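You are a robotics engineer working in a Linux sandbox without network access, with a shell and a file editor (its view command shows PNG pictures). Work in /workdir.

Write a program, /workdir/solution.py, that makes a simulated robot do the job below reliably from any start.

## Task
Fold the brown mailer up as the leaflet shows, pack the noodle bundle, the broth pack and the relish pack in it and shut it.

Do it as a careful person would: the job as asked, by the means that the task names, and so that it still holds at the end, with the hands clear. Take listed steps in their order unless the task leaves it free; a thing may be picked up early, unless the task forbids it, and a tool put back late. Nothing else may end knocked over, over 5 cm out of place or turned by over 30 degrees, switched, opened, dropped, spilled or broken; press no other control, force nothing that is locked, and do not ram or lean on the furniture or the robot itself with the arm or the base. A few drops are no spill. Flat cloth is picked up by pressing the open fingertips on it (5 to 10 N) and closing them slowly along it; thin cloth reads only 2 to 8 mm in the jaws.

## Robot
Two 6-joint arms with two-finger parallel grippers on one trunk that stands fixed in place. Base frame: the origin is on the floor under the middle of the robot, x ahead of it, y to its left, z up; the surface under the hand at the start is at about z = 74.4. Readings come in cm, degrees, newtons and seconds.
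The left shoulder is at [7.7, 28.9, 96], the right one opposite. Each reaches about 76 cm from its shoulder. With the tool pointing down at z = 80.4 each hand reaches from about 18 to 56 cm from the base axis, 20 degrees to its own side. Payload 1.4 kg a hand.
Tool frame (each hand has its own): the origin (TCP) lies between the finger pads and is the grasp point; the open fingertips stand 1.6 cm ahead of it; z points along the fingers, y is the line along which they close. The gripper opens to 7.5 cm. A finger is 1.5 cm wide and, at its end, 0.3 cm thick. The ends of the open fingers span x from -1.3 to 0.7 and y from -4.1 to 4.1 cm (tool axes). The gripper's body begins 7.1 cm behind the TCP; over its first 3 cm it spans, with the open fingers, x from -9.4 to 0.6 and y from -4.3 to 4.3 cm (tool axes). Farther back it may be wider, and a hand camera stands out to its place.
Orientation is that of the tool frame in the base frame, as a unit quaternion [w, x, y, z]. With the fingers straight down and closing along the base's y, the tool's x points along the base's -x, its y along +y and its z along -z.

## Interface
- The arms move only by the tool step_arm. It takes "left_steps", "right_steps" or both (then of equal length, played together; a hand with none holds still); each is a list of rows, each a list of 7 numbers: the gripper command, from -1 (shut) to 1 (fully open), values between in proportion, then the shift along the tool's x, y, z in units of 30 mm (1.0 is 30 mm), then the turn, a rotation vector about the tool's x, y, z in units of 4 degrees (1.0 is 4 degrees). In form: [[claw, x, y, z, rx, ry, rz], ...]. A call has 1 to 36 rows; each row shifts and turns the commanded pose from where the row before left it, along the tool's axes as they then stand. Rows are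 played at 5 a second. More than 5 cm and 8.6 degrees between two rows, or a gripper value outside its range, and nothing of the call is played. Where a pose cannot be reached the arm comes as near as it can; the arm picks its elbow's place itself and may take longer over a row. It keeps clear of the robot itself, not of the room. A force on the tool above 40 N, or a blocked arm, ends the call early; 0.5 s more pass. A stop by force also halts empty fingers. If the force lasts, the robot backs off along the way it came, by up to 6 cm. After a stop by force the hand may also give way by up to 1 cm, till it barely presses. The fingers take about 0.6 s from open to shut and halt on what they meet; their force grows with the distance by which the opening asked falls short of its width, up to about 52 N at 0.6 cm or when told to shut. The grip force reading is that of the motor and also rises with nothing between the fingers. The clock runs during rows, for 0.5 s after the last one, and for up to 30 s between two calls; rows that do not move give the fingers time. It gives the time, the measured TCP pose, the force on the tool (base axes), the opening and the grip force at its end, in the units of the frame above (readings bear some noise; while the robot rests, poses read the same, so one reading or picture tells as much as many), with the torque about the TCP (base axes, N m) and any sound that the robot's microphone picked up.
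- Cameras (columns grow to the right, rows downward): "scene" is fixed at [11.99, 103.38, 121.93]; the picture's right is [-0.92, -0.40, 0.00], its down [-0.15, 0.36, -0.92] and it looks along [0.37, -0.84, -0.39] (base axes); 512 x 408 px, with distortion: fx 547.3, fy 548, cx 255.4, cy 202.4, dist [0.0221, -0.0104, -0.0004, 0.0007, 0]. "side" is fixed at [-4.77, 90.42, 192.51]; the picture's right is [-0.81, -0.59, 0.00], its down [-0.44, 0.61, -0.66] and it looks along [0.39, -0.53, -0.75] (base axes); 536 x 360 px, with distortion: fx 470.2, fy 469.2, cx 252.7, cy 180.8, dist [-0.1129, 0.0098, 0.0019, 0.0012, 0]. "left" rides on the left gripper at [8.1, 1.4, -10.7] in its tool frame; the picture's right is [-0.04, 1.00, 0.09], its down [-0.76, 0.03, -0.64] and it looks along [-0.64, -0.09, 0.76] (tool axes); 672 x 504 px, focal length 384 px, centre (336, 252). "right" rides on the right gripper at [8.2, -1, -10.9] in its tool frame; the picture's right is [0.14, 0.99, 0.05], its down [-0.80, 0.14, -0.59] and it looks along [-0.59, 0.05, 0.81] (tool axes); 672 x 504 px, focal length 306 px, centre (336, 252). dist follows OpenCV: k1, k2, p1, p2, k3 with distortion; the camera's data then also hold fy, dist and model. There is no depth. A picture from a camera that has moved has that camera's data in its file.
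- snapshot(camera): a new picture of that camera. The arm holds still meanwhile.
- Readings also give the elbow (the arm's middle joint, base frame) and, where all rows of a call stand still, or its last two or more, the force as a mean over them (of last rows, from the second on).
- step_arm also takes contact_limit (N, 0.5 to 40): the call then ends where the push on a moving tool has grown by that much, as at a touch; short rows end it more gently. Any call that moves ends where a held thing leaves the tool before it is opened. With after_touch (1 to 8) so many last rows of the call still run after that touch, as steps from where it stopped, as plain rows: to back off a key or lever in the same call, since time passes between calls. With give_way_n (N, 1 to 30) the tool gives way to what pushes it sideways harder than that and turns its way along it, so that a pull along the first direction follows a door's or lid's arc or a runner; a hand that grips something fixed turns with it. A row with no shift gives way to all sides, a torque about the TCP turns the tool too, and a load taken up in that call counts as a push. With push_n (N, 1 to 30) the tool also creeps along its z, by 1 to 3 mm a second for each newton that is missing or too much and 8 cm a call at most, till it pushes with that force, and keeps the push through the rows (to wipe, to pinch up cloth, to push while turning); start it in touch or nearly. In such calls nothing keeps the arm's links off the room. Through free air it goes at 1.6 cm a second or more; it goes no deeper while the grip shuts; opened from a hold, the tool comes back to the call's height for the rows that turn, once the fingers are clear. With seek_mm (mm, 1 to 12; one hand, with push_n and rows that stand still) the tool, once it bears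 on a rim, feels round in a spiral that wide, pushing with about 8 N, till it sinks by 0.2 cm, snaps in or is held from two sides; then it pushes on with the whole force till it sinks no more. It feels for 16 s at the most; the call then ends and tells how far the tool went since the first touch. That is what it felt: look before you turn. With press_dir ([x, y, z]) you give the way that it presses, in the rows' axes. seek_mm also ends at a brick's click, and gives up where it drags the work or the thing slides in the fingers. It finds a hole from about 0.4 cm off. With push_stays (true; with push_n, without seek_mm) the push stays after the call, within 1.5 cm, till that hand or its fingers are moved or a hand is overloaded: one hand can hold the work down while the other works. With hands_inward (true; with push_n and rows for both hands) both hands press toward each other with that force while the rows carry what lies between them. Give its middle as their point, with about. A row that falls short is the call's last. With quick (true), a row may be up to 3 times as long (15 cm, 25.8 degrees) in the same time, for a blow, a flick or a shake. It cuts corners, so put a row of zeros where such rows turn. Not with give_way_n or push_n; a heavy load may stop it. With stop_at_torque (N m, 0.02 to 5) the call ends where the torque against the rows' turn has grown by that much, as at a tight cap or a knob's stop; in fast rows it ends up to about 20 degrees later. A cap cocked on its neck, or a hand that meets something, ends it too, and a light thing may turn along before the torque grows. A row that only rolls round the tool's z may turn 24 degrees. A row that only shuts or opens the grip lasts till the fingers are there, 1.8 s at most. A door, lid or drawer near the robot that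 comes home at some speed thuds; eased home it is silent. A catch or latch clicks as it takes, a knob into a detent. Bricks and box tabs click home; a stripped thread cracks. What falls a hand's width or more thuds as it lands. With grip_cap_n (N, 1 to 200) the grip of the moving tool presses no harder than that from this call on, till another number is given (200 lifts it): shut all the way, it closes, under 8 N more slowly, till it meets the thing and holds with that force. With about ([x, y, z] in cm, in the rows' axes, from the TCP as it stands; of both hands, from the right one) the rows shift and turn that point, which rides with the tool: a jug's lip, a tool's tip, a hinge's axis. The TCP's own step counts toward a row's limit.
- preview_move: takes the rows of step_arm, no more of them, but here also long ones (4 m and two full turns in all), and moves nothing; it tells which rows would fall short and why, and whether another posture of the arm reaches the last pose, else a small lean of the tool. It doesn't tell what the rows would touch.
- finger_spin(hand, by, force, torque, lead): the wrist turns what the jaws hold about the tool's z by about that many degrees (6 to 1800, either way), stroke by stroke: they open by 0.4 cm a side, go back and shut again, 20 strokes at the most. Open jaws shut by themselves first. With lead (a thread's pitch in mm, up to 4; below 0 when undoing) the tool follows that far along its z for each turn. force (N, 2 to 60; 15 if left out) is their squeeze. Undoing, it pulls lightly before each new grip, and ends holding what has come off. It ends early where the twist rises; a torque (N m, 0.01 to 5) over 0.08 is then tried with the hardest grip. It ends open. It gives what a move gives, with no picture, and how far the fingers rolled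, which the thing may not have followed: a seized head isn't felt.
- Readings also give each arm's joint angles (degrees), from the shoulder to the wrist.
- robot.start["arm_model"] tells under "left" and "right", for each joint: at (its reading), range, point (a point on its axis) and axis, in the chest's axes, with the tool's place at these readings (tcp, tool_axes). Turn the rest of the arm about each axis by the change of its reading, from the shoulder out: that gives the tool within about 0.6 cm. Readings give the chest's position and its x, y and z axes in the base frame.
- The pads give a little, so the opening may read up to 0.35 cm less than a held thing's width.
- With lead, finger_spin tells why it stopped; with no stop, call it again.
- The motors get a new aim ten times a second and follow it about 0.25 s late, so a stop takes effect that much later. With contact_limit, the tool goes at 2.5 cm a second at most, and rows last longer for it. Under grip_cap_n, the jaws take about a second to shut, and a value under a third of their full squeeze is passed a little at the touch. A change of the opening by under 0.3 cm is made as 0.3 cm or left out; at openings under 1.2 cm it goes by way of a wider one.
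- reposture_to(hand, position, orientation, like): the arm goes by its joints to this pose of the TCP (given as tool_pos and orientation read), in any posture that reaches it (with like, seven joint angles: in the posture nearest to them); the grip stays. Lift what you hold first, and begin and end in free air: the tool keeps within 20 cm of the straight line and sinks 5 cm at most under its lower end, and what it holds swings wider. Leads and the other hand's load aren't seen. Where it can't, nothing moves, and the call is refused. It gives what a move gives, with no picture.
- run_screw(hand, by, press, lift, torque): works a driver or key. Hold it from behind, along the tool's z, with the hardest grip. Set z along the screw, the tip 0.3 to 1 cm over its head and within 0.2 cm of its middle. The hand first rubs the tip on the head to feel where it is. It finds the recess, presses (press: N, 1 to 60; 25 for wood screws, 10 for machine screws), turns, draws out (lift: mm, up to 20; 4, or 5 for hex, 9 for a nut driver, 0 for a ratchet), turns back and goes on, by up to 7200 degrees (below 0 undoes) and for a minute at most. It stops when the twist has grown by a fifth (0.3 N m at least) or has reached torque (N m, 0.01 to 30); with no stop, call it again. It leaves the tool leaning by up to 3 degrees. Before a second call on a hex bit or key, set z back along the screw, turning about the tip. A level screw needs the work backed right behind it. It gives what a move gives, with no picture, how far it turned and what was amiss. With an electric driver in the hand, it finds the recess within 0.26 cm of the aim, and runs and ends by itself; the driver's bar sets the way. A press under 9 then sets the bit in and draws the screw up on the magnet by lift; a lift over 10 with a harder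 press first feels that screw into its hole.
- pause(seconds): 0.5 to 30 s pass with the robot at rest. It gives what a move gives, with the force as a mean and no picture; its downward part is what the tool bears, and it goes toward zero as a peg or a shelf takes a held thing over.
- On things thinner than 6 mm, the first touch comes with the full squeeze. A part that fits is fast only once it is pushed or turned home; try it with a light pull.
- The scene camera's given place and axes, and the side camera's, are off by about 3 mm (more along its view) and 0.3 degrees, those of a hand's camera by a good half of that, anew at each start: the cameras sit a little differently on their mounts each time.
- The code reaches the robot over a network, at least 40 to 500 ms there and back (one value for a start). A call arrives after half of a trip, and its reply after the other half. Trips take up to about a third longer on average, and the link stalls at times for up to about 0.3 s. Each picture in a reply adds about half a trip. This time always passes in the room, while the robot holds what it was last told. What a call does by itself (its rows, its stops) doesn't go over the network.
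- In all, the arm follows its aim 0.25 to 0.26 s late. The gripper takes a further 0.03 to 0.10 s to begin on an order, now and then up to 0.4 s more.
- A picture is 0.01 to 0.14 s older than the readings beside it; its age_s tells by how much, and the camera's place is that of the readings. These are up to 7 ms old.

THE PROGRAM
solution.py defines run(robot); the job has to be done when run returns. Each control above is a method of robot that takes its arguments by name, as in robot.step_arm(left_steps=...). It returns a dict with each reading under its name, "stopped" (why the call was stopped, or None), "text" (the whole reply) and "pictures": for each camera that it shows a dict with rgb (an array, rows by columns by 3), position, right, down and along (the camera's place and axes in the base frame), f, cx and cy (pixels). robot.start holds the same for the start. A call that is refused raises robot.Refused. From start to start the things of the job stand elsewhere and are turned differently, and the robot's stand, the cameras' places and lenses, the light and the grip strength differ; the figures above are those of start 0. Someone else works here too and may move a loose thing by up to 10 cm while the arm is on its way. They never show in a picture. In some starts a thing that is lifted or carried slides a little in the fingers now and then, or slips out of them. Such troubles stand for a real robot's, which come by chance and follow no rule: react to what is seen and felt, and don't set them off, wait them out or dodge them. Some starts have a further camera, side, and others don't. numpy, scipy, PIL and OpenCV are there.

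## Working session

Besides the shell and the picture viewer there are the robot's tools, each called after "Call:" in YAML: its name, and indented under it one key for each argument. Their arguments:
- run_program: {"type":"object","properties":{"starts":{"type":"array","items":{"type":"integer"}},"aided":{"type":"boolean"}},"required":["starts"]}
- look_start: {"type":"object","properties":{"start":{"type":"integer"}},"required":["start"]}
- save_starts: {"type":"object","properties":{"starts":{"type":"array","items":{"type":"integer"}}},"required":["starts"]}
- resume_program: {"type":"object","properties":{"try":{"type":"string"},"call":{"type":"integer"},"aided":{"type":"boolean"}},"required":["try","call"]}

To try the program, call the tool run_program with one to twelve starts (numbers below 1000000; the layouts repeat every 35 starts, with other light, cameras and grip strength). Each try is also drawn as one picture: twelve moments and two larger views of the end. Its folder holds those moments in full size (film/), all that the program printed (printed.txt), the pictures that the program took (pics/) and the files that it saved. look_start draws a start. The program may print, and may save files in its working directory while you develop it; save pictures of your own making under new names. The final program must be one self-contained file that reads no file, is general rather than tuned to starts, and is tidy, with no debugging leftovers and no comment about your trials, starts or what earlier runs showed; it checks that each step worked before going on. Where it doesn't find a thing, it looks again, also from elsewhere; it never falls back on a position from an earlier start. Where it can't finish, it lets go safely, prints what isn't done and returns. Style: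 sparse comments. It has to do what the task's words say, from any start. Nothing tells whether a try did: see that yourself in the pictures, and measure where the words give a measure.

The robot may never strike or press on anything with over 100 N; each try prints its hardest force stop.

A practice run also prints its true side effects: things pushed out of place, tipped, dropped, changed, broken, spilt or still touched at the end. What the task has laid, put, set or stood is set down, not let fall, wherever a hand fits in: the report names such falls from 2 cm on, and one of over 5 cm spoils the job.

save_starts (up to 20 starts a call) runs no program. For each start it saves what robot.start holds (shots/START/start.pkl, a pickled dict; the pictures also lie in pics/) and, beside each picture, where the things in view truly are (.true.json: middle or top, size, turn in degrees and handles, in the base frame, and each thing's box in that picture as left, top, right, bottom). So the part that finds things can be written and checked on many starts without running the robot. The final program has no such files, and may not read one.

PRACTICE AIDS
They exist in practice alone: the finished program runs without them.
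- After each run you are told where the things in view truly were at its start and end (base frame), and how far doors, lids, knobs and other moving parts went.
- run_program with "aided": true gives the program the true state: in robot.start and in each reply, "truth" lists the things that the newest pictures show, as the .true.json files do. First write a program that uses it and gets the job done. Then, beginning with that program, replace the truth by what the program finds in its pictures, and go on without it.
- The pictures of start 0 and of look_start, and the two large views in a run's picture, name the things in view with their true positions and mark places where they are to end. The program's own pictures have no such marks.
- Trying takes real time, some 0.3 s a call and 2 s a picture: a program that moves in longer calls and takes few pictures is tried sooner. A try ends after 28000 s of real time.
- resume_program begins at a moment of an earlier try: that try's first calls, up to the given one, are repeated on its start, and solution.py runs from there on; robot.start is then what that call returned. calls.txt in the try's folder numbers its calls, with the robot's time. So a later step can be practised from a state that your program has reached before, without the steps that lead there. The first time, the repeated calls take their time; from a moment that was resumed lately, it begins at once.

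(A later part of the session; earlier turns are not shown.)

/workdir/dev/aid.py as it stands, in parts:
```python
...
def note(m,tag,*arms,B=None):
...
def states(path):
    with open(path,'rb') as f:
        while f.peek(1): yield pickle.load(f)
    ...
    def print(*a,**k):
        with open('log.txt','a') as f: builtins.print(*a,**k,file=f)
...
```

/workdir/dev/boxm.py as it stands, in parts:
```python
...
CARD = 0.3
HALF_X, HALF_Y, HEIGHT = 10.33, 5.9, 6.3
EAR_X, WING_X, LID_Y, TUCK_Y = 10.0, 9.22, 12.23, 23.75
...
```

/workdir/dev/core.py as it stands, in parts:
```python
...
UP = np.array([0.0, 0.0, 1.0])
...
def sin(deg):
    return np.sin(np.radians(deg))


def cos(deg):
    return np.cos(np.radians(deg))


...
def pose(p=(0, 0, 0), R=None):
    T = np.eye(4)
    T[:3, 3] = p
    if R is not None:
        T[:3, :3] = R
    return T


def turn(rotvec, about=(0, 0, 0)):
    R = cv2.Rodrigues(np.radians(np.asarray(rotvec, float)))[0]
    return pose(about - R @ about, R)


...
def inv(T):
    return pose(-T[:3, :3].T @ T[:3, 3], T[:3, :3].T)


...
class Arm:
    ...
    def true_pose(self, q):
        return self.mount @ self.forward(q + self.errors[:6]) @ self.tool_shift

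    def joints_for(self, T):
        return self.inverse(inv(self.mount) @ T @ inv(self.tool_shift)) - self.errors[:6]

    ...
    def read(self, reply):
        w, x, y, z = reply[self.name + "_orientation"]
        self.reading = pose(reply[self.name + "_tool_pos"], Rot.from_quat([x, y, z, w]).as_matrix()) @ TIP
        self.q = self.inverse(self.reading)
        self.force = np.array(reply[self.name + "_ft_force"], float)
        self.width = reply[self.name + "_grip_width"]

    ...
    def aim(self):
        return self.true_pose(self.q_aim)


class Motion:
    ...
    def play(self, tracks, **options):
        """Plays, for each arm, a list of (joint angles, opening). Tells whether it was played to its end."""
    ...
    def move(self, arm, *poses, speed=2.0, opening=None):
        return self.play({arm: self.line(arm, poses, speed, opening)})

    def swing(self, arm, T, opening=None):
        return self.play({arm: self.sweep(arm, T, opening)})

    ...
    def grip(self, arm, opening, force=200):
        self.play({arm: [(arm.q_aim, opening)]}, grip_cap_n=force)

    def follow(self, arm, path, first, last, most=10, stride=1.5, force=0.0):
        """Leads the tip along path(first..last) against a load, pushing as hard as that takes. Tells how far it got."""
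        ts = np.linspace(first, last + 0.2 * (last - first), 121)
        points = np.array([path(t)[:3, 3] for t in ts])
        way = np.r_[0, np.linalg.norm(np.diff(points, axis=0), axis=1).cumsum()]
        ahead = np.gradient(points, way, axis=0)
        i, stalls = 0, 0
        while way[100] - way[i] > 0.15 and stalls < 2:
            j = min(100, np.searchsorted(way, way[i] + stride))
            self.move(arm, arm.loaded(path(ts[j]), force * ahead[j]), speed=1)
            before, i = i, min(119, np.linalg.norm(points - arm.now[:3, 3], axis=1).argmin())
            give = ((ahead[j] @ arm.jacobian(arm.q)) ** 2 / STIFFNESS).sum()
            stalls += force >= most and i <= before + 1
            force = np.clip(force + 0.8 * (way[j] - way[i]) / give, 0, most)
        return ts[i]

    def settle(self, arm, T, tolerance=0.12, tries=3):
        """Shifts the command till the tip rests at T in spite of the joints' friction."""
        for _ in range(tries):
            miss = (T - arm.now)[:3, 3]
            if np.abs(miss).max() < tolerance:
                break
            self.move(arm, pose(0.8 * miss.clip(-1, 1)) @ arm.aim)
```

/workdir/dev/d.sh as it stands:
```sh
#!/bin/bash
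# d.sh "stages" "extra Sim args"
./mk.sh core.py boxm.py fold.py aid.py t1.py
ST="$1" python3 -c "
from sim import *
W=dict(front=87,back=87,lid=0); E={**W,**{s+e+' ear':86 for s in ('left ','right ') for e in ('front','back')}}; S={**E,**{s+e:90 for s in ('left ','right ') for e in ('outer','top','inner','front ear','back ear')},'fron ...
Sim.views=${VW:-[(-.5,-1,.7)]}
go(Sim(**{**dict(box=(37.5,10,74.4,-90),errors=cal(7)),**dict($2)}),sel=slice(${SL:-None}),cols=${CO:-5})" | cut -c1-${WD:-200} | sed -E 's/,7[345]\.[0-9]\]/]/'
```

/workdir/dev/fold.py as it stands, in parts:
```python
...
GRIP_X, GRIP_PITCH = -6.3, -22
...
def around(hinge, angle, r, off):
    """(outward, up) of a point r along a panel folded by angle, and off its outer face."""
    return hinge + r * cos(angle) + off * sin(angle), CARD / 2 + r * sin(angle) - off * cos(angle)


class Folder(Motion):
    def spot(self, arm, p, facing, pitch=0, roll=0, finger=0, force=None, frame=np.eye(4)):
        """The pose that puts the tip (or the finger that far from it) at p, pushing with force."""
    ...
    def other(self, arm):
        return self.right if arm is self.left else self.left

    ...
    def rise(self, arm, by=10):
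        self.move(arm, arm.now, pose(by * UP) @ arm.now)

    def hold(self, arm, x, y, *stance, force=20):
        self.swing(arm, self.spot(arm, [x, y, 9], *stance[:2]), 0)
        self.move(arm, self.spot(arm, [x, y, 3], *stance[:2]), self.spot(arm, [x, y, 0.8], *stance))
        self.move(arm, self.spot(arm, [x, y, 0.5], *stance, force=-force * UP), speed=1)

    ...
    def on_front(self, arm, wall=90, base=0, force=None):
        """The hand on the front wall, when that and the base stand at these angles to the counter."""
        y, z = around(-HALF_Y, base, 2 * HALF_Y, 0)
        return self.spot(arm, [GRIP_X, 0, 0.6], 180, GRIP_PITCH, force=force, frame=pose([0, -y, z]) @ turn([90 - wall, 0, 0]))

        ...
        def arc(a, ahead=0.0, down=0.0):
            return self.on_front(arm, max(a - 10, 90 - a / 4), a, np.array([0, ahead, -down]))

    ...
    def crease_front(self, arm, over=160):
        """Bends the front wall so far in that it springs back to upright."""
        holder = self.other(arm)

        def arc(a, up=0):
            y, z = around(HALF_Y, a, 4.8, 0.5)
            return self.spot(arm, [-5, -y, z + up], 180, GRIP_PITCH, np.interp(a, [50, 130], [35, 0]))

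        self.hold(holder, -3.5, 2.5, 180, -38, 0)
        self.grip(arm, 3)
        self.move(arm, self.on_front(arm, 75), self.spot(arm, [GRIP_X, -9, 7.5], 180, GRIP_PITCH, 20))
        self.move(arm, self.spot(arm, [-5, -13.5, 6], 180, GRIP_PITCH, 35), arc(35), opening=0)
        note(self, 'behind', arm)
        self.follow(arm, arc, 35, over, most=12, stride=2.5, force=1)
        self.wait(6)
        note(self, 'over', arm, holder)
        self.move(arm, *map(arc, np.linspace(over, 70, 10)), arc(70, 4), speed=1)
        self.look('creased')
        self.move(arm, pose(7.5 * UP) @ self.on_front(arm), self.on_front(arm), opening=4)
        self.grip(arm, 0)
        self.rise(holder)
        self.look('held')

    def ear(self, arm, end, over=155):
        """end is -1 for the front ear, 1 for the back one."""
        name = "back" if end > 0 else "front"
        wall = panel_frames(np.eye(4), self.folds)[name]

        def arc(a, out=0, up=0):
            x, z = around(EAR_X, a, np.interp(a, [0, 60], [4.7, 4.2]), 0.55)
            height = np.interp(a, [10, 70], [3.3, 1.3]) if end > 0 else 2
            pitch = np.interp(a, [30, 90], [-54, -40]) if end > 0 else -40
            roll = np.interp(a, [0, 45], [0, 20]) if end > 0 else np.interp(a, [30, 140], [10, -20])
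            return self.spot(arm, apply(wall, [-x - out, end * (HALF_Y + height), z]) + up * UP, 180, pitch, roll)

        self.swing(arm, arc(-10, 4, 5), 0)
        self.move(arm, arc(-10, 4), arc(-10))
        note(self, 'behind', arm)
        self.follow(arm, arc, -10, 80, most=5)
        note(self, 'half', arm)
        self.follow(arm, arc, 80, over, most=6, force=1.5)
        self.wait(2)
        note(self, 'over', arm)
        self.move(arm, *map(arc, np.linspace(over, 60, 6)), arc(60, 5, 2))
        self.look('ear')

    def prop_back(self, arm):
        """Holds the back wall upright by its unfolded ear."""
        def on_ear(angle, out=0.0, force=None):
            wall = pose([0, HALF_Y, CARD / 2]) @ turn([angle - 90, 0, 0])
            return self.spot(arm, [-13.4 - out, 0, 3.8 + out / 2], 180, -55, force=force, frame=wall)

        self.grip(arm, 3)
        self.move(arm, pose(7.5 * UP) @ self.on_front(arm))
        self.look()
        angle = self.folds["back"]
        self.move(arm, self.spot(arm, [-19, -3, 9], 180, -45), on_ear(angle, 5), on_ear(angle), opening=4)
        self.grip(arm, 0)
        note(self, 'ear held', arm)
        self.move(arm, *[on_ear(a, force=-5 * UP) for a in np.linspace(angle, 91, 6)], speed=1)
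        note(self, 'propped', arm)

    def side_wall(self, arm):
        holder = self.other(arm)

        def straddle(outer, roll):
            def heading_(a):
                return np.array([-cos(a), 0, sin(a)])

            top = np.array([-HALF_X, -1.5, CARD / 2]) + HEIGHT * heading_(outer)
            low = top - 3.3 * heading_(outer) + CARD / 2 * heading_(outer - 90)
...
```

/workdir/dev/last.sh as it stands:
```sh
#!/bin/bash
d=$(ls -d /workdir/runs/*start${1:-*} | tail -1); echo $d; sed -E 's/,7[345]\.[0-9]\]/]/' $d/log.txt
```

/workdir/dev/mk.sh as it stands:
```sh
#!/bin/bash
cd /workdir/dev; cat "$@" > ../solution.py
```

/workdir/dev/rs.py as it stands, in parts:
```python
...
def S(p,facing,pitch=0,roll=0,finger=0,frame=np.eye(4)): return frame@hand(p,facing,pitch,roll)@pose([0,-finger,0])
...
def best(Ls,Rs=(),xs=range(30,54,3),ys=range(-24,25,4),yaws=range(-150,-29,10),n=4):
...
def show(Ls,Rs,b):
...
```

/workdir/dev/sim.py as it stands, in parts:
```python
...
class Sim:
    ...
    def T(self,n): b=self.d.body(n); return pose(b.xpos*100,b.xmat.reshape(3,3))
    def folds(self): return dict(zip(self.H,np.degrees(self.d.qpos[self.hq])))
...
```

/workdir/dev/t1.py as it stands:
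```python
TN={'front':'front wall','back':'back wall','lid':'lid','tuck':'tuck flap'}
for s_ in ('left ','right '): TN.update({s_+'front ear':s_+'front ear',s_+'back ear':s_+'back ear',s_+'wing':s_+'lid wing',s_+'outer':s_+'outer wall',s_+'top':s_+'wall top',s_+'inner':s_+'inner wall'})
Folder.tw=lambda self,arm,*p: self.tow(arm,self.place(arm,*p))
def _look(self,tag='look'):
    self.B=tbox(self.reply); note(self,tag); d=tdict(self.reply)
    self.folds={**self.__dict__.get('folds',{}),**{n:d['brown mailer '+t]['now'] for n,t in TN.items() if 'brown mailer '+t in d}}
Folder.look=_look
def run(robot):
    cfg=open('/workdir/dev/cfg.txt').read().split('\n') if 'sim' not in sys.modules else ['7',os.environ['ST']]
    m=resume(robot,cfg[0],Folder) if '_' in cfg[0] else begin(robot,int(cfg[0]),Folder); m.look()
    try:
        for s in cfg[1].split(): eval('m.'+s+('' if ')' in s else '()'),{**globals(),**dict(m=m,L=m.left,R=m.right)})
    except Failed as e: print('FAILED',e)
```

```bash
cd /workdir/dev && grep -E "F1[3-6][0-9]" ../runs/022_start7/log.txt | cut -c1-170; python3 - <<'E'
s=open('fold.py').read()
s=s.replace("roll = np.interp(a, [0, 45], [0, 20]) if end > 0 else np.interp(a, [30, 140], [10, -20])","roll = np.interp(a, [0, 45], [0, -20]) if end > 0 else np.interp(a, [30, 140], [-10, 20])")
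s=s.replace("np.interp(a, [50, 130], [35, 0])","np.interp(a, [50, 110], [-25, 0])").replace("180, GRIP_PITCH, 35), arc(35)","180, GRIP_PITCH, -25), arc(35)").replace("180, GRIP_PITCH, 20))","180, GRIP_PITCH, -20))")
s=s.replace("self.hold(holder, -3.5, 2.5, 180, -38, 0)","self.hold(holder, -4.5, 2.5, 180, -40, 0)")
open('fold.py','w').write(s)
E
cat > /tmp/q.py <<'E'
from rs import *
hold=S([GRIP_X,-5.9,.75],180,-22)
oe=lambda a,o=0: S([-13.4-o,0,3.8+o/2],180,-55,frame=pose([0,HALF_Y,.15])@turn([a-90,0,0]))
Ls=[hold,oe(55,5),oe(55),oe(91),S([-5,-13.5,6],180,-22,-25),S([-5,-10,2.5],180,-22,-25)]
ears=[S([-17,-7.3,2],180,-40,-10),S([-6.2,-4.3,2],180,-40,20),S([-18,8.5,3.5],180,-55),S([-10.5,2.7,2.5],180,-45,-20),S([-6.2,5,2.7],180,-40,-20)]
side=[S([-26,-2,4],270,-22,58),S([-24.8,-2,.5],270,-22,58),S([-15,-2,5],270,-22,58),S([-10,-2,3],270,-22,0),S([-10,-2,5],270,-22,40)]
b=best(Ls,ears+side); print(b); print(show(Ls,[],(39,6,-95)),show([],ears+side,(39,6,-95)))
E
./py /tmp/q.py
VW="[(.7,-1,.7)]" CO=5 ./d.sh "tf(L) crease_front(L) ear(R,-1) ear(R,1) side_wall(R)" "box=(39,6,74.4,-95),folds={'front':70,'back':68}"
```

```text
to150 t245 box[37.9,10.4,75.0]-102/0 F143 LFe-18 RFe-18 |l [-5.22 -2.64 2.72] d[-0.66 1.07 -0.1 ] F[-0.1 -7.3 9.2]
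to165 t258 box[37.9,10.4,75.0]-102/0 F157 LFe-64 RFe-64 |l [-5.17 -2.21 1.71] d[-0.92 -1.32 -1.73] F[-1.2 -6.4 13. ]
to176 t274 box[37.9,10.4,75.0]-102/0 F161 LFe-79 RFe-79 |l [-5.1 -2.2 1.3] d[-1.1 -2.96 -3.1 ] F[ -3.5 -12.4 25. ]
[(5, 42, -4, -80, 'r2J4'), (-1, 42, 0, -80, 'l1J4'), (-1, 39, 4, -80, 'l1J4'), (-1, 39, 0, -80, 'l5J7')]
 49/J3 -46/J4 -34/J4 16/J6 8/J7 8/J7 | |  | 22/J3 46/J5 35/J5 41/J3 55/J3 26/J3 26/J3 23/J3 51/J8 35/J3 |
look t1 box[39.0,6.0]-95/0 F70 B66
behind t20 box[39.9,5.4]-95/0 F65 B65 lid-2 |l [ -5.7 -11.3 2.4] F[0 0 0] !PLATFORM_left_rail_-0.9 !rail_rail_-0.0 !rail_rail_-0.2 L:front L:table R:base
over t33 box[40.2,5.4]-96/0 F139 LFe-10 RFe-10 |l [-5.4 -3.8 2.3] F[ 0 -7 11] |r [ 5.3 0.5 -1.1] F[ 2 -1 22] L:front R:base
creased t38 box[40.2,5.4]-96/0 F83 LFe-1 RFe-1 L:front R:base
held t44 box[40.2,5.4]-96/0 F90 !rail_rail_-0.5 L:front R:base
behind t47 box[40.2,5.4]-96/0 |r [14.7 -7.3 2.2] F[0 0 0] L:front
half t51 box[40.8,5.6]-95/0 RFe77 |r [11.5 -3. 2.2] F[ 1 -1 0] L:front R:right front ear
over t58 box[40.2,6.3]-96/0 RFe146 |r [ 8.1 -4.4 2. ] F[ 4 1 -1] L:front R:right front ear
ear t60 box[40.6,5.9]-95/1 RFe89 Ro-1 L:front R:right front ear
behind t63 box[40.6,5.9]-95/0 RBe2 |r [14.6 8.4 2.9] F[0 0 0] L:front R:right back ear
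half t68 box[40.5,5.9]-95/0 B78 RBe81 Ro0 lid-0 |r [11.2 3.3 3.4] F[1 0 1] L:front R:right back ear
over t74 box[40.6,6.1]-94/0 B59 RFe88 RBe148 lid-2 |r [7.4 5.6 3.2] F[ 2 -1 2] L:front R:right back ear
ear t76 box[40.5,6.0]-95/0 B66 RBe88 L:front R:right back ear
under t83 box[40.9,6.1,76.1]-95/15 B64 |r [22.3 -1.1 0.7] F[1 0 0] L:front R:right inner
roll t88 box[40.6,6.4]-95/0 B64 RBe87 Ro47 Rt17 Ri13 |r [17.4 -1.3 6.6] F[1 0 0] L:front R:right inner
roll t90 box[40.6,6.4]-95/0 RFe89 Ro79 Rt42 Ri33 |r [ 9.6 -1.5 5.8] F[1 1 1] L:front R:right inner
roll t92 box[40.7,6.4]-95/0 B65 RBe104 Ro90 Rt29 Ri77 |r [ 8.7 -1.7 4.8] F[ 1 -1 4] w4.69/0 L:front R:right inner R:right outer
look t95 box[40.7,6.4]-95/0 F83 RBe96 Ro89 Rt36 Ri71 L:base R:right inner R:right outer
FAILED the left hand cannot reach [47.6 24.4 81.1] [  -8.   63.   57.   89.   42. -109.]
```

```bash
cd /workdir/dev && python3 - <<'E'
import re
s=open('fold.py').read()
i=s.index("    def prop_back"); j=s.index("    def side_wall")
s=s[:i]+'''    def take_front(self, arm):
        self.swing(arm, pose(7.5 * UP) @ self.on_front(arm), 3.5)
        self.move(arm, self.on_front(arm))
        self.grip(arm, 0)
        self.look('held')

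    def leave_front(self, arm):
        self.grip(arm, 2.5)
        self.move(arm, pose(7.5 * UP) @ self.on_front(arm))

    def aside(self, arm):
        self.swing(arm, self.spot(arm, [-19, -3, 10], 180, -30))

    def ears(self, arm):
        self.take_front(self.other(arm))
        self.ear(arm, -1)
        self.ear(arm, 1)

    def all_ears(self, arm):
        self.aside(arm)
        self.ears(arm)
        self.leave_front(self.other(arm))
        self.aside(self.other(arm))
        self.ears(self.other(arm))

    def prop_back(self, arm):
        """Holds the back wall upright by its ear."""
        def on_ear(angle, up=0.0, force=None):
            wall = pose([0, HALF_Y, CARD / 2]) @ turn([angle - 90, 0, 0])
            return self.spot(arm, [-EAR_X, -3.7 - up / 2, 3.3 + up], 270, -47, force=force, frame=wall)

        self.leave_front(arm)
        self.look()
        angle = self.folds["back"]
        self.swing(arm, self.spot(arm, [-12, -4, 9], 270, -30), 5)
        self.move(arm, on_ear(angle, 4), on_ear(angle))
        self.grip(arm, 0)
        note(self, 'ear held', arm)
        self.move(arm, *[on_ear(a, force=-4 * UP) for a in np.linspace(angle, 90, 6)], speed=1)
        note(self, 'propped', arm)

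'''+s[j:]
s=s.replace('''        self.look('creased')
        self.move(arm, pose(7.5 * UP) @ self.on_front(arm), self.on_front(arm), opening=4)
        self.grip(arm, 0)
        self.rise(holder)
        self.look('held')
''','''        self.rise(holder, 8)
        self.look('creased')
''')
s=s.replace("np.interp(a, [50, 110], [-25, 0])","np.interp(a, [50, 110], [-18, 0])").replace("[-5, -13.5, 6], 180, GRIP_PITCH, -25), arc(35)","[-5.5, -12.5, 6], 180, GRIP_PITCH, -18), arc(40)").replace("arc, 35, over","arc, 40, over").replace("[-5, -y, z + up]","[-5.5, -y, z + up]").replace("around(HALF_Y, a, 4.8, 0.5)","around(HALF_Y, a, 5.2, 0.5)")
open('fold.py','w').write(s)
E
VW="[(.7,-1,.7)]" CO=5 ./d.sh "tf(L) crease_front(L) all_ears(L) side_wall(R)" "box=(40,4,74.4,-90),folds={'front':70,'back':68}" | grep -v "^behind\|^half"
```

```text
look t1 box[40.0,4.0]-90/0 F70 B66
over t32 box[41.2,3.4]-91/0 F142 LFe-21 RFe-21 |l [-5.9 -2.9 2.6] F[ 0 -7 11] |r [ 5. 0.5 -1. ] F[ 1 -1 22] L:front R:base
creased t38 box[41.2,3.3]-91/0 F84 LFe-7 RFe-7 L:front R:base
held t43 box[41.4,3.4]-91/0 F90 R:front
over t56 box[41.3,2.9]-91/0 LFe147 |l [-7.5 -4. 2.1] F[-2 1 0] L:left front ear R:front
ear t58 box[41.4,2.9]-91/0 LFe89 L:left front ear R:front
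over t72 box[41.9,2.3]-93/0 B62 LFe88 LBe142 lid-1 |l [-7.7 5.1 3.2] F[-2 -1 1] L:left back ear R:front
ear t74 box[41.7,2.6]-92/0 B66 LBe86 L:left back ear R:front
held t82 box[41.0,1.9]-89/0 F83 LFe87 L:front L:left front ear
over t95 box[41.6,7.9]-66/0 F82 LFe88 RFe-1 |r [ 9.7 -9.4 2.5] F[1 0 0] L:front R:front R:right front ear
ear t98 box[41.6,7.8]-66/0 L:front
FAILED the right hand cannot reach [57.  -5.6 82. ] [  13.  100.  -21.  118.   36. -107.]
```

```bash
cd /workdir/dev && VW="[(-.3,-1,1.2)]" CO=5 SL="10,15" ./d.sh "tf(L) crease_front(L) all_ears(L)" "box=(40,4,74.4,-90),folds={'front':70,'back':68}" | sed -n '12,16p'
```

```text
over t72 box[41.9,2.3]-93/0 B62 LFe88 LBe142 lid-1 |l [-7.7 5.1 3.2] F[-2 -1 1] L:left back ear R:front
ear t74 box[41.7,2.6]-92/0 B66 LBe86 L:left back ear R:front
held t82 box[41.0,1.9]-89/0 F83 LFe87 L:front L:left front ear
behind t85 box[41.0,1.9]-89/0 LBe85 |r [14.7 -7.6 2.1] F[0 0 0] L:left front ear
half t90 box[42.2,4.7]-72/0 F85 RFe5 |r [12.7 -7.2 2.8] F[0 0 0] L:front R:right front ear
```

```bash
cd /workdir/dev && python3 - <<'E'
s=open('fold.py').read()
s=s.replace('''    def hold(self''','''    def hop(self, arm, T, opening=None, height=8.5):
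        """Goes to T by a way that lies above the walls."""
        A, B = (pose(max(0, self.B[2, 3] + height - P[2, 3]) * UP) @ P for P in (arm.aim, T))
        if A[2, 3] > arm.aim[2, 3] + 0.5:
            self.move(arm, A)
        self.swing(arm, B, opening)
        if B[2, 3] > T[2, 3] + 0.5:
            self.move(arm, T)

    def hold(self''')
s=s.replace('''        self.swing(arm, pose(7.5 * UP) @ self.on_front(arm), 3.5)
        self.move(arm, self.on_front(arm))
''','''        self.hop(arm, self.on_front(arm), 3.5)
''').replace("self.swing(arm, arc(-10, 4, 5), 0)\n        self.move(arm, arc(-10, 4), arc(-10))","self.hop(arm, arc(-14, 4), 0)\n        self.move(arm, arc(-14))").replace("arc, -10, 80","arc, -14, 80")
open('fold.py','w').write(s)
E
VW="[(-.3,-1,1.2)]" CO=5 SL="-10,None" ./d.sh "tf(L) crease_front(L) all_ears(L) side_wall(R)" "box=(40,4,74.4,-90),folds={'front':70,'back':68}" | grep -v "^behind\|^half" | tail -n +9
```

```text
held t87 box[42.0,2.6]-92/0 LBe85 L:front
over t103 box[41.9,3.3]-92/0 RFe145 |r [ 7.9 -4.2 2.1] F[3 1 0] L:front R:right front ear
ear t105 box[42.1,3.0]-91/0 RFe88 L:front R:right front ear
over t120 box[42.1,3.2]-90/0 B57 RBe147 lid-2 |r [7.4 5.6 3.1] F[ 2 -1 1] L:front R:right back ear
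ear t123 box[42.0,3.0]-91/0 B64 RBe88 L:front R:right back ear
under t130 box[42.3,2.9,76.1]-91/15 B62 |r [22.3 -1.4 0.5] F[0 0 0] L:front R:right inner
roll t134 box[42.2,3.2]-91/0 B63 RBe87 Ro48 Rt17 Ri14 |r [17.2 -1.6 6.6] F[1 0 0] L:front R:right inner
roll t136 box[42.2,3.2]-91/0 RFe89 Ro81 Rt41 Ri32 |r [ 9.4 -1.7 5.8] F[1 1 1] L:front R:right inner
roll t138 box[42.2,3.2]-91/0 RBe95 Ro89 Rt33 Ri77 |r [ 8.7 -1.7 4.7] F[ 1 -1 4] L:front R:right inner R:right outer
look t141 box[42.2,3.3]-91/0 F85 RBe88 Ro87 Rt40 Ri72 L:base R:right inner R:right outer
ear held t148 box[42.3,3.3]-91/0 LBe90 |l [-10. 4.1 5. ] F[1 0 0] w0.24/0 L:left back ear R:right inner R:right outer
propped t151 box[42.6,3.4]-90/0 F86 B90 RFe88 RBe89 Ro78 Rt50 Ri71 lid-0 |l [-10.2 1.9 3.3] F[1 1 2] w0.23/0 L:left back ear R:right inner R:right outer
roll t153 box[42.6,3.2]-90/0 B91 RFe89 LBe89 Ro87 Rt57 Ri87 Rw-2 |r [ 9.2 -1.9 3.7] F[ 0 -1 2] L:left back ear R:right inner R:right outer
  !! 155 sound: click
roll t155 box[42.3,3.1]-90/0 Ro90 Rt90 Ri90 Rw-0 |r [10. -1.9 2.9] F[-1 0 1] L:left back ear R:right inner R:right outer
shut t157 box[42.2,3.1]-91/0 |r [10. -1.9 2.9] F[-1 -1 1] w0.91/0 L:left back ear R:right inner R:right outer
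shut t158 box[42.2,3.1]-91/0 |r [10. -1.9 2.9] F[-1 0 0] w0.89/0 L:left back ear R:right inner R:right outer
side t160 box[42.2,3.1]-91/0 L:left back ear R:right inner R:right outer
```

```bash
cd /workdir/dev && printf '033_start7\ntw(L,39.5,4,-90) crease_front(L) all_ears(L) side_wall(R)' > cfg.txt; ./mk.sh core.py boxm.py fold.py aid.py t1.py
```

```text
(no output)
```

Call:
resume_program:
  try: "033_start7"
  call: 59
  aided: true

```text
start 7: the program ran to its end; ended at 326 s after 107 calls; force stops 0; side effects: kit box right side is still touched; kit box right inner is still touched; picture: runs/035_start7/film.png
truly, at the start (base frame, cm): brown mailer middle [38.1, 10.5, 75.0], turned -102.0 degrees; noodle bundle middle [30.3, -18.6, 75.7], turned -50.0 degrees; brown mailer inside top [38.5, 10.4, 75.1], turned -102.0 degrees; broth pack middle [52.0, 48.5, 75.6], turned 17.0 degrees; relish pack middle [38.9, -39.1, 75.6], turned -151.0 degrees; brown mailer right inner wall middle [33.7, -9.5, 75.0], turned to 0.0 degrees (shut 90.0, open 0.0); brown mailer right wall top middle [34.5, -6.1, 75.0], turned to 0.0 degrees (shut 90.0, open 0.0); brown mailer right outer wall middle [35.2, -2.7, 75.0], turned to -0.0 degrees (shut 90.0, open 0.0); brown mailer right front ear middle [26.7, 0.0, 75.0], turned to -0.0 degrees (shut 90.0, open 0.0); brown mailer right back ear middle [44.1, -3.8, 75.0], turned to 0.0 degrees (shut 90.0, open 0.0); brown mailer front wall middle [29.3, 12.4, 75.0], turned to 0.0 degrees (shut 90.0, open 0.0); brown mailer left front ear middle [32.1, 24.7, 75.0], turned to -0.0 degrees (shut 90.0, open 0.0); brown mailer left outer wall middle [41.0, 23.6, 75.0], turned to -0.0 degrees (shut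 90.0, open 0.0); brown mailer right lid wing middle [53.2, -4.7, 75.0], turned to 0.0 degrees (shut 90.0, open 0.0); brown mailer left wall top middle [41.7, 27.0, 75.0], turned to 0.0 degrees (shut 90.0, open 0.0); brown mailer back wall middle [47.0, 8.5, 75.0], turned to -0.0 degrees (shut 90.0, open 0.0)
truly, at the end (base frame, cm): brown mailer middle [40.7, 4.1, 75.0], turned -90.0 degrees; noodle bundle middle [28.2, -20.1, 75.7], turned -70.0 degrees; brown mailer inside top [41.1, 4.0, 75.1], turned -90.0 degrees; broth pack middle [52.0, 48.5, 75.6], turned 17.0 degrees; relish pack middle [38.9, -39.1, 75.6], turned -151.0 degrees; brown mailer right wall top middle [40.6, -6.0, 81.5], turned to 42.0 degrees (shut 90.0, open 0.0); brown mailer right inner wall middle [40.6, -3.0, 80.5], turned to 72.4 degrees (shut 90.0, open 0.0); brown mailer right outer wall middle [40.6, -6.3, 78.2], turned to 90.5 degrees (shut 90.0, open 0.0); brown mailer right front ear middle [37.3, -5.8, 78.0], turned to 93.4 degrees (shut 90.0, open 0.0); brown mailer left front ear middle [37.5, 14.3, 78.0], turned to 86.0 degrees (shut 90.0, open 0.0); brown mailer right back ear middle [45.0, -5.7, 78.7], turned to 95.1 degrees (shut 90.0, open 0.0); brown mailer front wall middle [34.8, 4.1, 78.1], turned to 90.0 degrees (shut 90.0, open 0.0); brown mailer left outer wall middle [40.8, 17.6, 75.0], turned to 0.5 degrees (shut 90.0, open 0.0); brown mailer left back ear middle [45.2, 14.3, 78.7], turned to 84.1 degrees (shut 90.0, open 0.0); brown mailer left wall top middle [40.8, 21.0, 75.0], turned to 0.0 degrees (shut 90.0, open 0.0); brown mailer right lid wing middle [50.3, -7.6, 86.5], turned to 0.7 degrees (shut 90.0, open 0.0)
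truly, parts that move: brown mailer right inner wall turns from 90 (shut) to 0 (open) degrees: 0 at the start, 0 to 72.4 on the way, 72.4 at the end; brown mailer right wall top turns from 90 (shut) to 0 (open) degrees: 0 at the start, 0 to 43.7 on the way, 42 at the end; brown mailer right outer wall turns from 90 (shut) to 0 (open) degrees: -0 at the start, -0 to 90.5 on the way, 90.5 at the end; brown mailer right front ear turns from 90 (shut) to 0 (open) degrees: -0 at the start, -28.3 to 160.8 on the way, 93.4 at the end; brown mailer right back ear turns from 90 (shut) to 0 (open) degrees: 0 at the start, 0 to 156 on the way, 95.1 at the end; brown mailer front wall turns from 90 (shut) to 0 (open) degrees: 0 at the start, 0 to 147.1 on the way, 90 at the end; brown mailer left front ear turns from 90 (shut) to 0 (open) degrees: -0 at the start, -28.3 to 151.9 on the way, 86 at the end; brown mailer left outer wall turns from 90 (shut) to 0 (open) degrees: -0 at the start, -0 to 1.2 on the way, 0.5 at the end
```

```bash
cd /workdir/dev && ./last.sh
```

```text
/workdir/runs/035_start7
resumed 0.050000000000009814
look t145 box[38.2,-4.2]-70/0 F89 B67 RFe-1 Lo1
towed t152 box[39.6,3.6]-91/2 F87
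behind t166 box[39.5,3.6]-92/0 F49 Rw1 |l [ -5.4 -10.5 3.2] F[ 0 -2 2]
over t186 box[39.5,3.6]-92/0 F147 LFe-28 RFe-28 Lo0 |l [-5.5 -1.5 2.9] F[ 0 -6 10] |r [5.3 2.2 0.2] F[ 2 -2 23]
creased t193 box[39.5,3.7]-92/0 F88 LFe-14 RFe-14
held t200 box[39.7,3.6]-92/0 F89
behind t204 box[39.8,3.6]-92/0 LFe-12 |l [-14.5 -7.7 2. ] F[ 0 -2 0]
half t211 box[40.0,3.5]-93/0 LFe73 |l [-11.3 -2.5 2.1] F[-1 -3 1]
over t219 box[40.0,3.5]-92/0 LFe152 |l [-6.5 -4.2 1.8] F[-1 2 -1]
ear t222 box[40.0,3.5]-92/0 LFe86
behind t228 box[40.0,3.5]-92/0 |l [-14.7 8.6 2. ] F[ 1 -1 2]
half t235 box[39.9,3.5]-92/0 B89 LBe73 |l [-11.2 2.5 2.7] F[-2 1 0]
over t243 box[39.9,3.5]-92/0 B70 LBe148 |l [-6.4 4.4 2.3] F[ 0 -1 0]
ear t246 box[39.9,3.5]-92/0 LBe84
held t257 box[40.2,3.6]-92/0
behind t261 box[40.2,3.6]-92/0 |r [14.5 -7.9 2.2] F[1 0 2]
half t270 box[40.7,3.7]-91/0 RFe93 |r [11.1 -2.4 2.5] F[ 1 -2 0]
over t278 box[40.6,3.7]-91/0 RFe161 |r [ 6.5 -4.3 2. ] F[0 1 0]
ear t280 box[40.6,3.7]-91/0 RFe92
behind t286 box[40.6,3.9]-90/0 |r [15.1 8.6 2.9] F[1 0 0]
half t294 box[40.5,3.8]-91/0 RBe87 |r [11.4 2.3 2.4] F[ 1 2 -1]
over t302 box[40.5,3.8]-91/0 RBe156 |r [6.5 4.4 2.4] F[ 0 -1 0]
ear t304 box[40.4,3.8]-91/0 RBe89
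under t314 box[40.7,3.9,76.4]-91/14 F90 |r [22.3 -1.6 0.5] F[2 1 0]
roll t320 box[40.7,4.0]-91/0 Ro57 Rt7 Ri6 |r [17.1 -2. 6.6] F[3 2 0]
roll t322 box[40.7,4.0]-91/0 RFe93 RBe96 Ro90 Rt44 Ri12 |r [ 9.6 -1.9 5.7] F[3 0 0]
roll t325 box[40.7,4.0]-90/0 Rt42 Ri72 |r [ 8.9 -1.5 4.8] F[3 1 5]
  !! 326 left hand out of reach, approached as far as the arm can: row 1 (row 1: the arm can't take that pose from this posture; short by 0.0 cm and 3.0 degrees)
FAILED a move fell short
```

```bash
cd /workdir/dev && cat > /tmp/q.py <<'E'
exec(open('core.py').read()+open('aid.py').read().split("if 'sim' not in sys.modules:\n    import builtins")[0])
S=list(states('/workdir/runs/035_start7/state.pkl'))
for s in S[-9:]:
    r=s[2]; print(r['clock'],s[1]['left']['q_aim'].round(1),r['left_joint angles'],r['left_tool_pos'],r['left_grip_width'],r['left_ft_force'])
print(S[-1][2]['right_joint angles'],S[-1][2]['left_elbow'],S[-1][2]['right_elbow'])
print([l for l in S[-1][2]['text'].split('\n') if 'allow' in l])
E
./py /tmp/q.py
```

```text
311.1 [ 26.8  31.9 105.5  41.9  62.2 -63.2] [27.2, 31.5, 0.0, 106.2, 40.9, 62.6, -62.8] [35.5, 10.17, 80.43] 0.22 [-0.4, 0.0, 0.2]
312.1 [ 26.8  31.9 105.5  41.9  62.2 -63.2] [27.2, 31.5, 0.0, 106.2, 40.9, 62.6, -62.8] [35.5, 10.17, 80.43] 0.22 [-1.9, 0.2, -0.1]
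313.8 [ 26.8  31.9 105.5  41.9  62.2 -63.2] [27.1, 31.5, 0.0, 106.2, 41.0, 62.6, -62.8] [35.49, 10.24, 80.41] 0.22 [-0.4, -0.2, -1.0]
315.3 [ 31.2  25.8 126.6  15.1  70.5 -58.9] [31.2, 24.5, 0.0, 125.2, 15.0, 69.8, -59.1] [34.57, 10.11, 77.86] 0.22 [0.7, -0.2, 10.0]
317.2 [ 31.2  25.8 126.6  15.1  70.5 -58.9] [31.2, 24.5, 0.0, 125.2, 15.0, 69.7, -59.1] [34.55, 10.11, 77.85] 0.22 [1.1, 0.3, 10.0]
319.6 [ 31.2  25.8 126.6  15.1  70.5 -58.9] [31.2, 24.5, 0.0, 125.2, 15.0, 69.7, -59.1] [34.56, 10.11, 77.85] 0.22 [0.5, 0.5, 9.0]
322.1 [ 31.2  25.8 126.6  15.1  70.5 -58.9] [31.2, 24.5, 0.0, 125.2, 15.0, 69.7, -59.1] [34.56, 10.11, 77.85] 0.22 [1.0, 0.1, 6.9]
324.6 [ 31.2  25.8 126.6  15.1  70.5 -58.9] [31.2, 24.5, 0.0, 125.2, 14.9, 69.7, -59.1] [34.56, 10.12, 77.85] 0.22 [1.0, 0.2, 8.3]
326.2 [ 31.2  25.8 126.6  15.1  70.5 -58.9] [31.1, 24.3, 0.0, 125.3, 14.9, 69.7, -59.1] [34.63, 10.13, 77.94] 2.5 [0.2, -0.2, 0.1]
[24.5, 27.4, 0.0, 123.6, -3.1, 70.7, 39.2] [17.01, 23.3, 120.1] [18.89, -24.09, 119.39]
["left joints allow a turn about the tool's z of: [50.0, -190.0]"]
```

```bash
cd /workdir/dev && python3 - <<'E'
s=open('core.py').read()
s=s.replace('''    def follow(self''','''    def release(self, arm, opening):
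        self.move(arm, arm.now)
        self.grip(arm, opening)
        arm.synced = False

    def follow(self''')
open('core.py','w').write(s)
s=open('fold.py').read()
s=s.replace("self.grip(arm, 2.5)","self.release(arm, 2.5)").replace("        self.grip(arm, 3)\n        self.move(arm, self.on_front(arm, 75)","        self.release(arm, 3)\n        self.move(arm, self.on_front(arm, 75)")
j=s.index("    def side_wall")
s=s[:j]+'''    def straddle(self, arm, outer, roll):
        """One finger outside the side wall, the other on its inner half, which is rolled over this far."""
        def heading_(a):
            return np.array([-cos(a), 0, sin(a)])

        top = np.array([-HALF_X, -1.5, CARD / 2]) + HEIGHT * heading_(outer)
        low = top - 3.3 * heading_(outer) + CARD / 2 * heading_(outer - 90)
        high = top + 0.68 * heading_(outer + roll / 2) + 3.3 * heading_(outer + roll) + CARD / 2 * heading_(outer + roll - 90)
        span = high - low
        opening = min(7.5, np.linalg.norm(span) * np.interp(outer, [20, 55], [0, 1]))
        lean = min(np.interp(outer, [45, 80], [58, 68]), np.degrees(np.arctan2(span[2], span[0])))
        force = np.interp(roll, [60, 120], [2, 0]) * heading_(outer + roll + 90) - np.interp(roll, [60, 120], [0, 2]) * UP
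        high[2] = max(high[2], 1.2)
        return arm.joints_for(self.spot(arm, high, 270, -20, lean, -opening / 2, force)), opening

    def roll(self, arm, *stages):
        for part in zip(stages, stages[1:]):
            self.play({arm: [self.straddle(arm, *p) for p in np.linspace(*part, 9)[1:]]}, grip_cap_n=20)
            note(self, 'roll', arm)

    def raise_side(self, arm, on_box):
        holder = self.other(arm)

        def rod(x, z):
            return self.spot(arm, [x, -1.5, z], 270, -20, 58)

        self.hop(arm, rod(-26, 4), 0)
        self.move(holder, self.B @ turn([-15, 0, 0], [0, HALF_Y, 0]) @ inv(self.B) @ on_box(holder))
        self.move(arm, rod(-25.3, 0.6))
        self.settle(arm, rod(-25.3, 0.6), 0.2)
        self.move(arm, rod(-22, 0.6), speed=1)
        note(self, 'under', arm)
        self.move(holder, on_box(holder, force=-6 * UP))
        self.move(arm, arm.true_pose(self.straddle(arm, 5, 40)[0]), speed=1)
        self.roll(arm, (5, 40), (45, 35), (90, 55), (90, 115))

    def lock_side(self, arm):
        self.roll(arm, (90, 115), (90, 145), (90, 180))
        self.grip(arm, 0, 20)
        note(self, 'shut', arm)
        self.grip(arm, 0)
        note(self, 'shut', arm)
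        self.release(arm, 3)
        self.look('side')

    def on_side(self, arm, force=None):
        return self.spot(arm, [-EAR_X, -1.5, 2.5], 270, -20, force=force)

    def side_walls(self, arm):
        holder = self.other(arm)
        self.raise_side(arm, self.on_front)
        self.prop_back(holder)
        self.lock_side(arm)
        self.second_side(holder)

    def second_side(self, arm):
        holder = self.other(arm)
        self.move(holder, self.on_side(holder))
        self.grip(holder, 0)
        self.release(arm, 3)
        self.move(arm, self.spot(arm, [-10.5, -2, 8.5], 270, -35))
        self.look()
        self.raise_side(arm, self.on_side)
        self.lock_side(arm)
'''
open('fold.py','w').write(s)
E
VW="[(-.3,-1,1.2)]" CO=5 SL="-10,None" ./d.sh "tf(L) side_walls(R)" "box=(40.7,4,74.4,-90),folds={**E,'back':68}" | tail -n 12; tail -3 ../runs/035_start7/calls.txt
```

```text
side t47 box[40.8,3.9]-90/0 L:left back ear R:right inner R:right outer
look t52 box[40.8,4.0]-90/0 B85 LBe87 L:left back ear R:right inner R:right outer
under t61 box[40.9,4.1,76.0]-90/14 |l [-22.3 -1.5 0.4] F[0 0 0] L:left inner R:right inner R:right outer
roll t66 box[40.7,3.9]-90/1 Lo49 Lt16 Li13 |l [-17.1 -1.4 6.4] F[-1 0 0] L:left inner R:right inner R:right outer
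roll t68 box[40.8,3.9]-90/0 F87 LFe90 LBe90 Lo90 Lt33 Li24 |l [-9.2 -1.5 5.9] F[-1 0 1] L:left inner R:right inner R:right outer
roll t70 box[40.8,3.9]-90/0 Lt67 Li50 |l [-8.8 -1.5 4.3] F[0 0 3] L:left inner R:right inner R:right outer
roll t72 box[40.7,3.8]-90/0 Lo87 Lt77 Li67 |l [-9.3 -1.4 3.6] F[0 0 2] L:left inner L:left outer R:right inner R:right outer
  !! 75 sound: click
roll t75 box[40.7,3.8]-90/0 Lo89 Lt90 Li90 |l [-10.1 -1.4 3.1] F[1 0 1] L:left inner L:left outer R:right inner R:right outer
shut t76 box[40.7,3.9]-90/0 |l [-10.1 -1.5 3.1] F[1 1 2] w0.91/0 L:left inner L:left outer R:right inner R:right outer
shut t77 box[40.7,3.9]-90/0 |l [-10.1 -1.5 3.1] F[1 1 2] w0.89/0 L:left inner L:left outer R:right inner R:right outer
side t79 box[40.7,3.9]-90/0 L:left inner L:left outer R:right inner R:right outer
164 322.1 s step_arm
165 324.6 s step_arm
166 326.2 s step_arm
```

```bash
cd /workdir/dev && printf '035_start7\nprop_back(L) lock_side(R) second_side(L) rise(L,8) release(R,3) rise(R,8) look' > cfg.txt; ./mk.sh core.py boxm.py fold.py aid.py t1.py; python3 - <<'E'
s=open('/workdir/dev/t1.py').read()
s=s.replace("self.__dict__.get('folds',{})","self.__dict__.get('folds',{'back':69})")
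open('/workdir/dev/t1.py','w').write(s)
E
./mk.sh core.py boxm.py fold.py aid.py t1.py
```

```text
(no output)
```

Call:
resume_program:
  try: "035_start7"
  call: 165
  aided: true

```text
start 7: the program ran to its end; ended at 396 s after 40 calls; force stops 0; side effects: kit box right side is still touched; kit box right inner is still touched; picture: runs/036_start7/film.png
truly, at the start (base frame, cm): brown mailer middle [38.1, 10.5, 75.0], turned -102.0 degrees; noodle bundle middle [30.3, -18.6, 75.7], turned -50.0 degrees; brown mailer inside top [38.5, 10.4, 75.1], turned -102.0 degrees; broth pack middle [52.0, 48.5, 75.6], turned 17.0 degrees; relish pack middle [38.9, -39.1, 75.6], turned -151.0 degrees; brown mailer right inner wall middle [33.7, -9.5, 75.0], turned to 0.0 degrees (shut 90.0, open 0.0); brown mailer right wall top middle [34.5, -6.1, 75.0], turned to 0.0 degrees (shut 90.0, open 0.0); brown mailer right outer wall middle [35.2, -2.7, 75.0], turned to -0.0 degrees (shut 90.0, open 0.0); brown mailer right front ear middle [26.7, 0.0, 75.0], turned to -0.0 degrees (shut 90.0, open 0.0); brown mailer right back ear middle [44.1, -3.8, 75.0], turned to 0.0 degrees (shut 90.0, open 0.0); brown mailer front wall middle [29.3, 12.4, 75.0], turned to 0.0 degrees (shut 90.0, open 0.0); brown mailer left front ear middle [32.1, 24.7, 75.0], turned to -0.0 degrees (shut 90.0, open 0.0); brown mailer left outer wall middle [41.0, 23.6, 75.0], turned to -0.0 degrees (shut 90.0, open 0.0); brown mailer right lid wing middle [53.2, -4.7, 75.0], turned to 0.0 degrees (shut 90.0, open 0.0); brown mailer left wall top middle [41.7, 27.0, 75.0], turned to 0.0 degrees (shut 90.0, open 0.0); brown mailer back wall middle [47.0, 8.5, 75.0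], turned to -0.0 degrees (shut 90.0, open 0.0)
truly, at the end (base frame, cm): brown mailer middle [40.5, 1.9, 78.5], turned -88.0 degrees; noodle bundle middle [28.2, -20.1, 75.7], turned -70.0 degrees; brown mailer inside top [40.8, 2.0, 78.6], turned -88.0 degrees; broth pack middle [52.0, 48.5, 75.6], turned 17.0 degrees; relish pack middle [38.9, -39.1, 75.6], turned -151.0 degrees; brown mailer right inner wall middle [40.7, -4.4, 85.4], turned to 101.0 degrees (shut 90.0, open 0.0); brown mailer right wall top middle [40.7, -5.6, 88.2], turned to 44.6 degrees (shut 90.0, open 0.0); brown mailer right outer wall middle [40.8, -6.8, 85.0], turned to 87.0 degrees (shut 90.0, open 0.0); brown mailer right front ear middle [37.4, -6.5, 84.8], turned to 89.2 degrees (shut 90.0, open 0.0); brown mailer right back ear middle [44.1, -6.3, 84.8], turned to 89.3 degrees (shut 90.0, open 0.0); brown mailer left inner wall middle [40.0, 15.5, 81.4], turned to 34.7 degrees (shut 90.0, open 0.0); brown mailer left lid wing middle [46.1, 17.1, 85.9], turned to 0.5 degrees (shut 90.0, open 0.0); brown mailer left wall top middle [39.9, 17.1, 78.4], turned to 56.8 degrees (shut 90.0, open 0.0); brown mailer left front ear middle [36.7, 12.4, 77.9], turned to 85.7 degrees (shut 90.0, open 0.0); brown mailer right lid wing middle [46.9, -4.6, 93.8], turned to 0.7 degrees (shut 90.0, open 0.0); brown mailer front wall middle [34.4, 2.8, 81.4], turned to 87.9 degrees (shut 90.0, open 0.0)
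truly, parts that move: brown mailer right inner wall turns from 90 (shut) to 0 (open) degrees: 0 at the start, 0 to 122.1 on the way, 101 at the end; brown mailer right wall top turns from 90 (shut) to 0 (open) degrees: 0 at the start, 0 to 62.2 on the way, 44.6 at the end; brown mailer right outer wall turns from 90 (shut) to 0 (open) degrees: -0 at the start, -0 to 90.5 on the way, 87 at the end; brown mailer right front ear turns from 90 (shut) to 0 (open) degrees: -0 at the start, -28.3 to 160.8 on the way, 89.2 at the end; brown mailer right back ear turns from 90 (shut) to 0 (open) degrees: 0 at the start, 0 to 156 on the way, 89.3 at the end; brown mailer front wall turns from 90 (shut) to 0 (open) degrees: 0 at the start, 0 to 147.1 on the way, 87.9 at the end; brown mailer left front ear turns from 90 (shut) to 0 (open) degrees: -0 at the start, -28.3 to 151.9 on the way, 85.7 at the end; brown mailer left outer wall turns from 90 (shut) to 0 (open) degrees: -0 at the start, -0 to 90.4 on the way, 50.3 at the end
```

```bash
cd /workdir/dev && ./last.sh
```

```text
/workdir/runs/036_start7
resumed 0.050000000000003375
look t325 box[40.7,4.0]-90/0 F90 LFe86 RFe93 LBe84 RBe95 Ro90 Rt42 Ri72
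look t329 box[40.7,4.1]-90/0 B71
ear held t337 box[40.7,4.1]-90/0 F88 RFe92 LBe90 |l [-9.9 3.6 4.8] F[1 1 1] w0.20/55
propped t340 box[40.7,4.1]-91/0 RBe90 Ro89 Rt49 Ri68 |l [-9.9 2. 3.7] F[ 0 -1 6] w0.20/55
roll t342 box[40.7,4.2]-91/0 RFe90 LBe91 Ro87 Rt60 Ri88 |r [ 9.4 -1.6 3.6] F[1 1 1]
  !! 346 stopped in row 8 (right hand): the held thing left the tool; the commanded pose is now the measured one
roll t346 box[40.7,4.3]-91/0 Ro90 Rt62 Ri118 |r [10.2 -1.5 3.1] F[ 0 0 -2]
shut t347 box[40.7,4.3]-91/0 |r [10.2 -1.5 3.1] F[0 1 1] w0.86/23
shut t349 box[40.7,4.3]-91/0 |r [10.2 -1.5 3.1] F[-1 0 1] w0.85/55
side t351 box[40.7,4.3]-91/0 Ro89 Rt54 Ri108
look t358 box[40.9,4.4]-91/1 LBe84 Ro90 Rt58 Ri121
under t368 box[41.1,4.6,76.5]-91/15 B90 |l [-22.1 -1.6 0.4] F[-1 1 -2]
roll t374 box[40.9,4.4]-90/0 LBe87 Lo55 Lt7 Li6 |l [-16.9 -1.5 6.5] F[-2 1 0]
roll t377 box[40.9,4.4]-90/0 LFe90 LBe90 Lo90 Lt38 Li12 |l [-9.4 -1.2 5.8] F[-3 0 -1]
roll t379 box[40.9,4.4]-90/0 Lt97 Li10 |l [-8.6 -1.2 4.4] F[0 1 1]
roll t382 box[40.9,4.4]-90/0 Lt99 Li37 |l [-8.9 -1.2 4. ] F[-1 0 3]
roll t384 box[40.9,4.4]-90/0 Lo90 Li62 |l [-9.4 -1.2 3.8] F[-1 -4 4] w1.71/16
shut t386 box[40.9,4.4]-90/0 |l [-9.4 -1.2 3.8] F[-1 0 5] w1.71/15
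shut t387 box[40.9,4.4]-90/0 Lt98 Li64 |l [-9.4 -1.2 3.8] F[-3 -1 8] w1.62/49
side t389 box[40.9,4.4]-90/0 Lo89 Lt94 Li52 Rt59
look t396 box[40.5,2.0,78.5]-88/20 LFe86 Lt57 Li35 Ro87 Rt45 Ri101
```

```bash
cd /workdir/dev && python3 -c "
import numpy as np; print(np.load('H.npy').round(2).tolist())"; ls ../runs/036_start7/film; grep -i "sound\|click" -r ../runs/036_start7/*.txt | head; cat top.py; ls ../runs/008_start7/pics | head -30
```

```text
[[1.05, -12.18], [10.1, -12.18], [10.15, -11.98], [13.01, -11.78], [15.52, -10.37], [15.52, -6.5], [15.3, -6.1], [15.3, -6.0], [16.65, -6.04], [16.7, -5.63], [23.46, -5.32], [23.46, -4.11], [23.46, 4.28], [23.44, 5.4], [16.71, 5.71], [16.65, 6.11], [15.3, 6.1], [15.3, 6.1], [15.51, 6.5], [15.52, 10.46], [12.99, 11.87], [10.16, 12.04], [10.13, 12.67], [11.44, 13.29], [12.98, 14.8], [14.62, 17.28], [14.62, 21.17], [9.32, 23.06], [9.2, 23.7], [8.77, 23.8], [8.75, 27.62], [8.11, 28.8], [6.94, 29.4]]
00_140s.png
01_157s.png
02_166s.png
03_186s.png
04_208s.png
05_232s.png
06_246s.png
07_275s.png
08_308s.png
09_346s.png
10_365s.png
11_396s.png
from rect import *
import sys
def top(c,z,s=1.7,x0=0,x1=90,y0=-75,y1=75):
    Y,X=np.meshgrid(np.arange(y1,y0,-1/s),np.arange(x1,x0,-1/s)); R=np.array([c['right'],c['down'],c['along']],float)
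    P=(np.c_[X.ravel(),Y.ravel(),0*X.ravel()+z]-c['position'])@R.T
    U=cv2.projectPoints(P,np.zeros(3),np.zeros(3),K(c),np.array(c.get('dist',[0]*5),float))[0].reshape(*X.shape,2).astype('f4')
    im=cv2.remap(c['rgb'],U[...,0],U[...,1],cv2.INTER_LINEAR)[...,::-1].copy()
    for x in range(20,x1,20):
        for y in range(-60,61,30): cv2.circle(im,(int((y1-y)*s),int((x1-x)*s)),1,(0,255,0),-1)
    return im
if __name__=='__main__':
  o=[]
  for s in range(35):
    p=start(s)['pictures']
    if 'side' in p: im=top(p['side'],truth(s)['brown mailer']['centre'][2]); cv2.putText(im,str(s),(2,14),0,.5,(0,255,255),1); o.append(im)
  print(len(o)); o=o[:24]; o+=[o[0]*0]*(-len(o)%4); cv2.imwrite('/tmp/a.png',np.vstack([np.hstack(o[i:i+4]) for i in range(0,len(o),4)]))
000_left.json
000_left.png
000_right.json
000_right.png
000_scene.json
000_scene.png
000_side.json
000_side.png
004_left.json
004_left.png
006_left.json
006_left.png
009_left.json
009_left.png
011_left.json
011_left.png
014_left.json
014_left.png
016_left.json
016_left.png
019_left.json
019_left.png
021_left.json
021_left.png
024_left.json
024_left.png
026_left.json
026_left.png
029_left.json
029_left.png
```

```bash
cd /workdir/dev && python3 -c "
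import cv2,numpy as np,glob
a=cv2.imread('../runs/008_start7/pics/006_left.png'); b=cv2.imread('../runs/008_start7/pics/014_left.png')
cv2.imwrite('/tmp/a.png',np.hstack([a,b]))
"; cat > /tmp/q.py <<'E'
exec(open('core.py').read()+open('aid.py').read().split("if 'sim' not in sys.modules:\n    import builtins")[0])
S=list(states('/workdir/runs/036_start7/state.pkl'))
for s in S:
    r=s[2]
    if 345<r['clock']<349.5 or 385<r['clock']<388:
        for t in r['truth']:
            if ('right inner' if r['clock']<350 else 'left inner') in t['name']: print(r['clock'],{k:v for k,v in t.items() if k not in('box','name')})
E
./py /tmp/q.py | sed -n '3p;5p'
```

```text
349.0 {'centre': [40.5, -5.4, 78.5], 'handles': [[40.5, -5.4, 76.2]], 'moves': 'turns', 'axis': [-1.0, 0.02, 0.0], 'pivot': [40.5, -5.4, 81.6], 'now': 117.6, 'shut_open': [90.0, 0.0]}
387.0 {'centre': [41.0, 13.1, 78.3], 'handles': [[41.0, 12.3, 76.1]], 'moves': 'turns', 'axis': [1.0, 0.0, 0.0], 'pivot': [41.0, 14.1, 81.2], 'now': 63.9, 'shut_open': [90.0, 0.0]}
```

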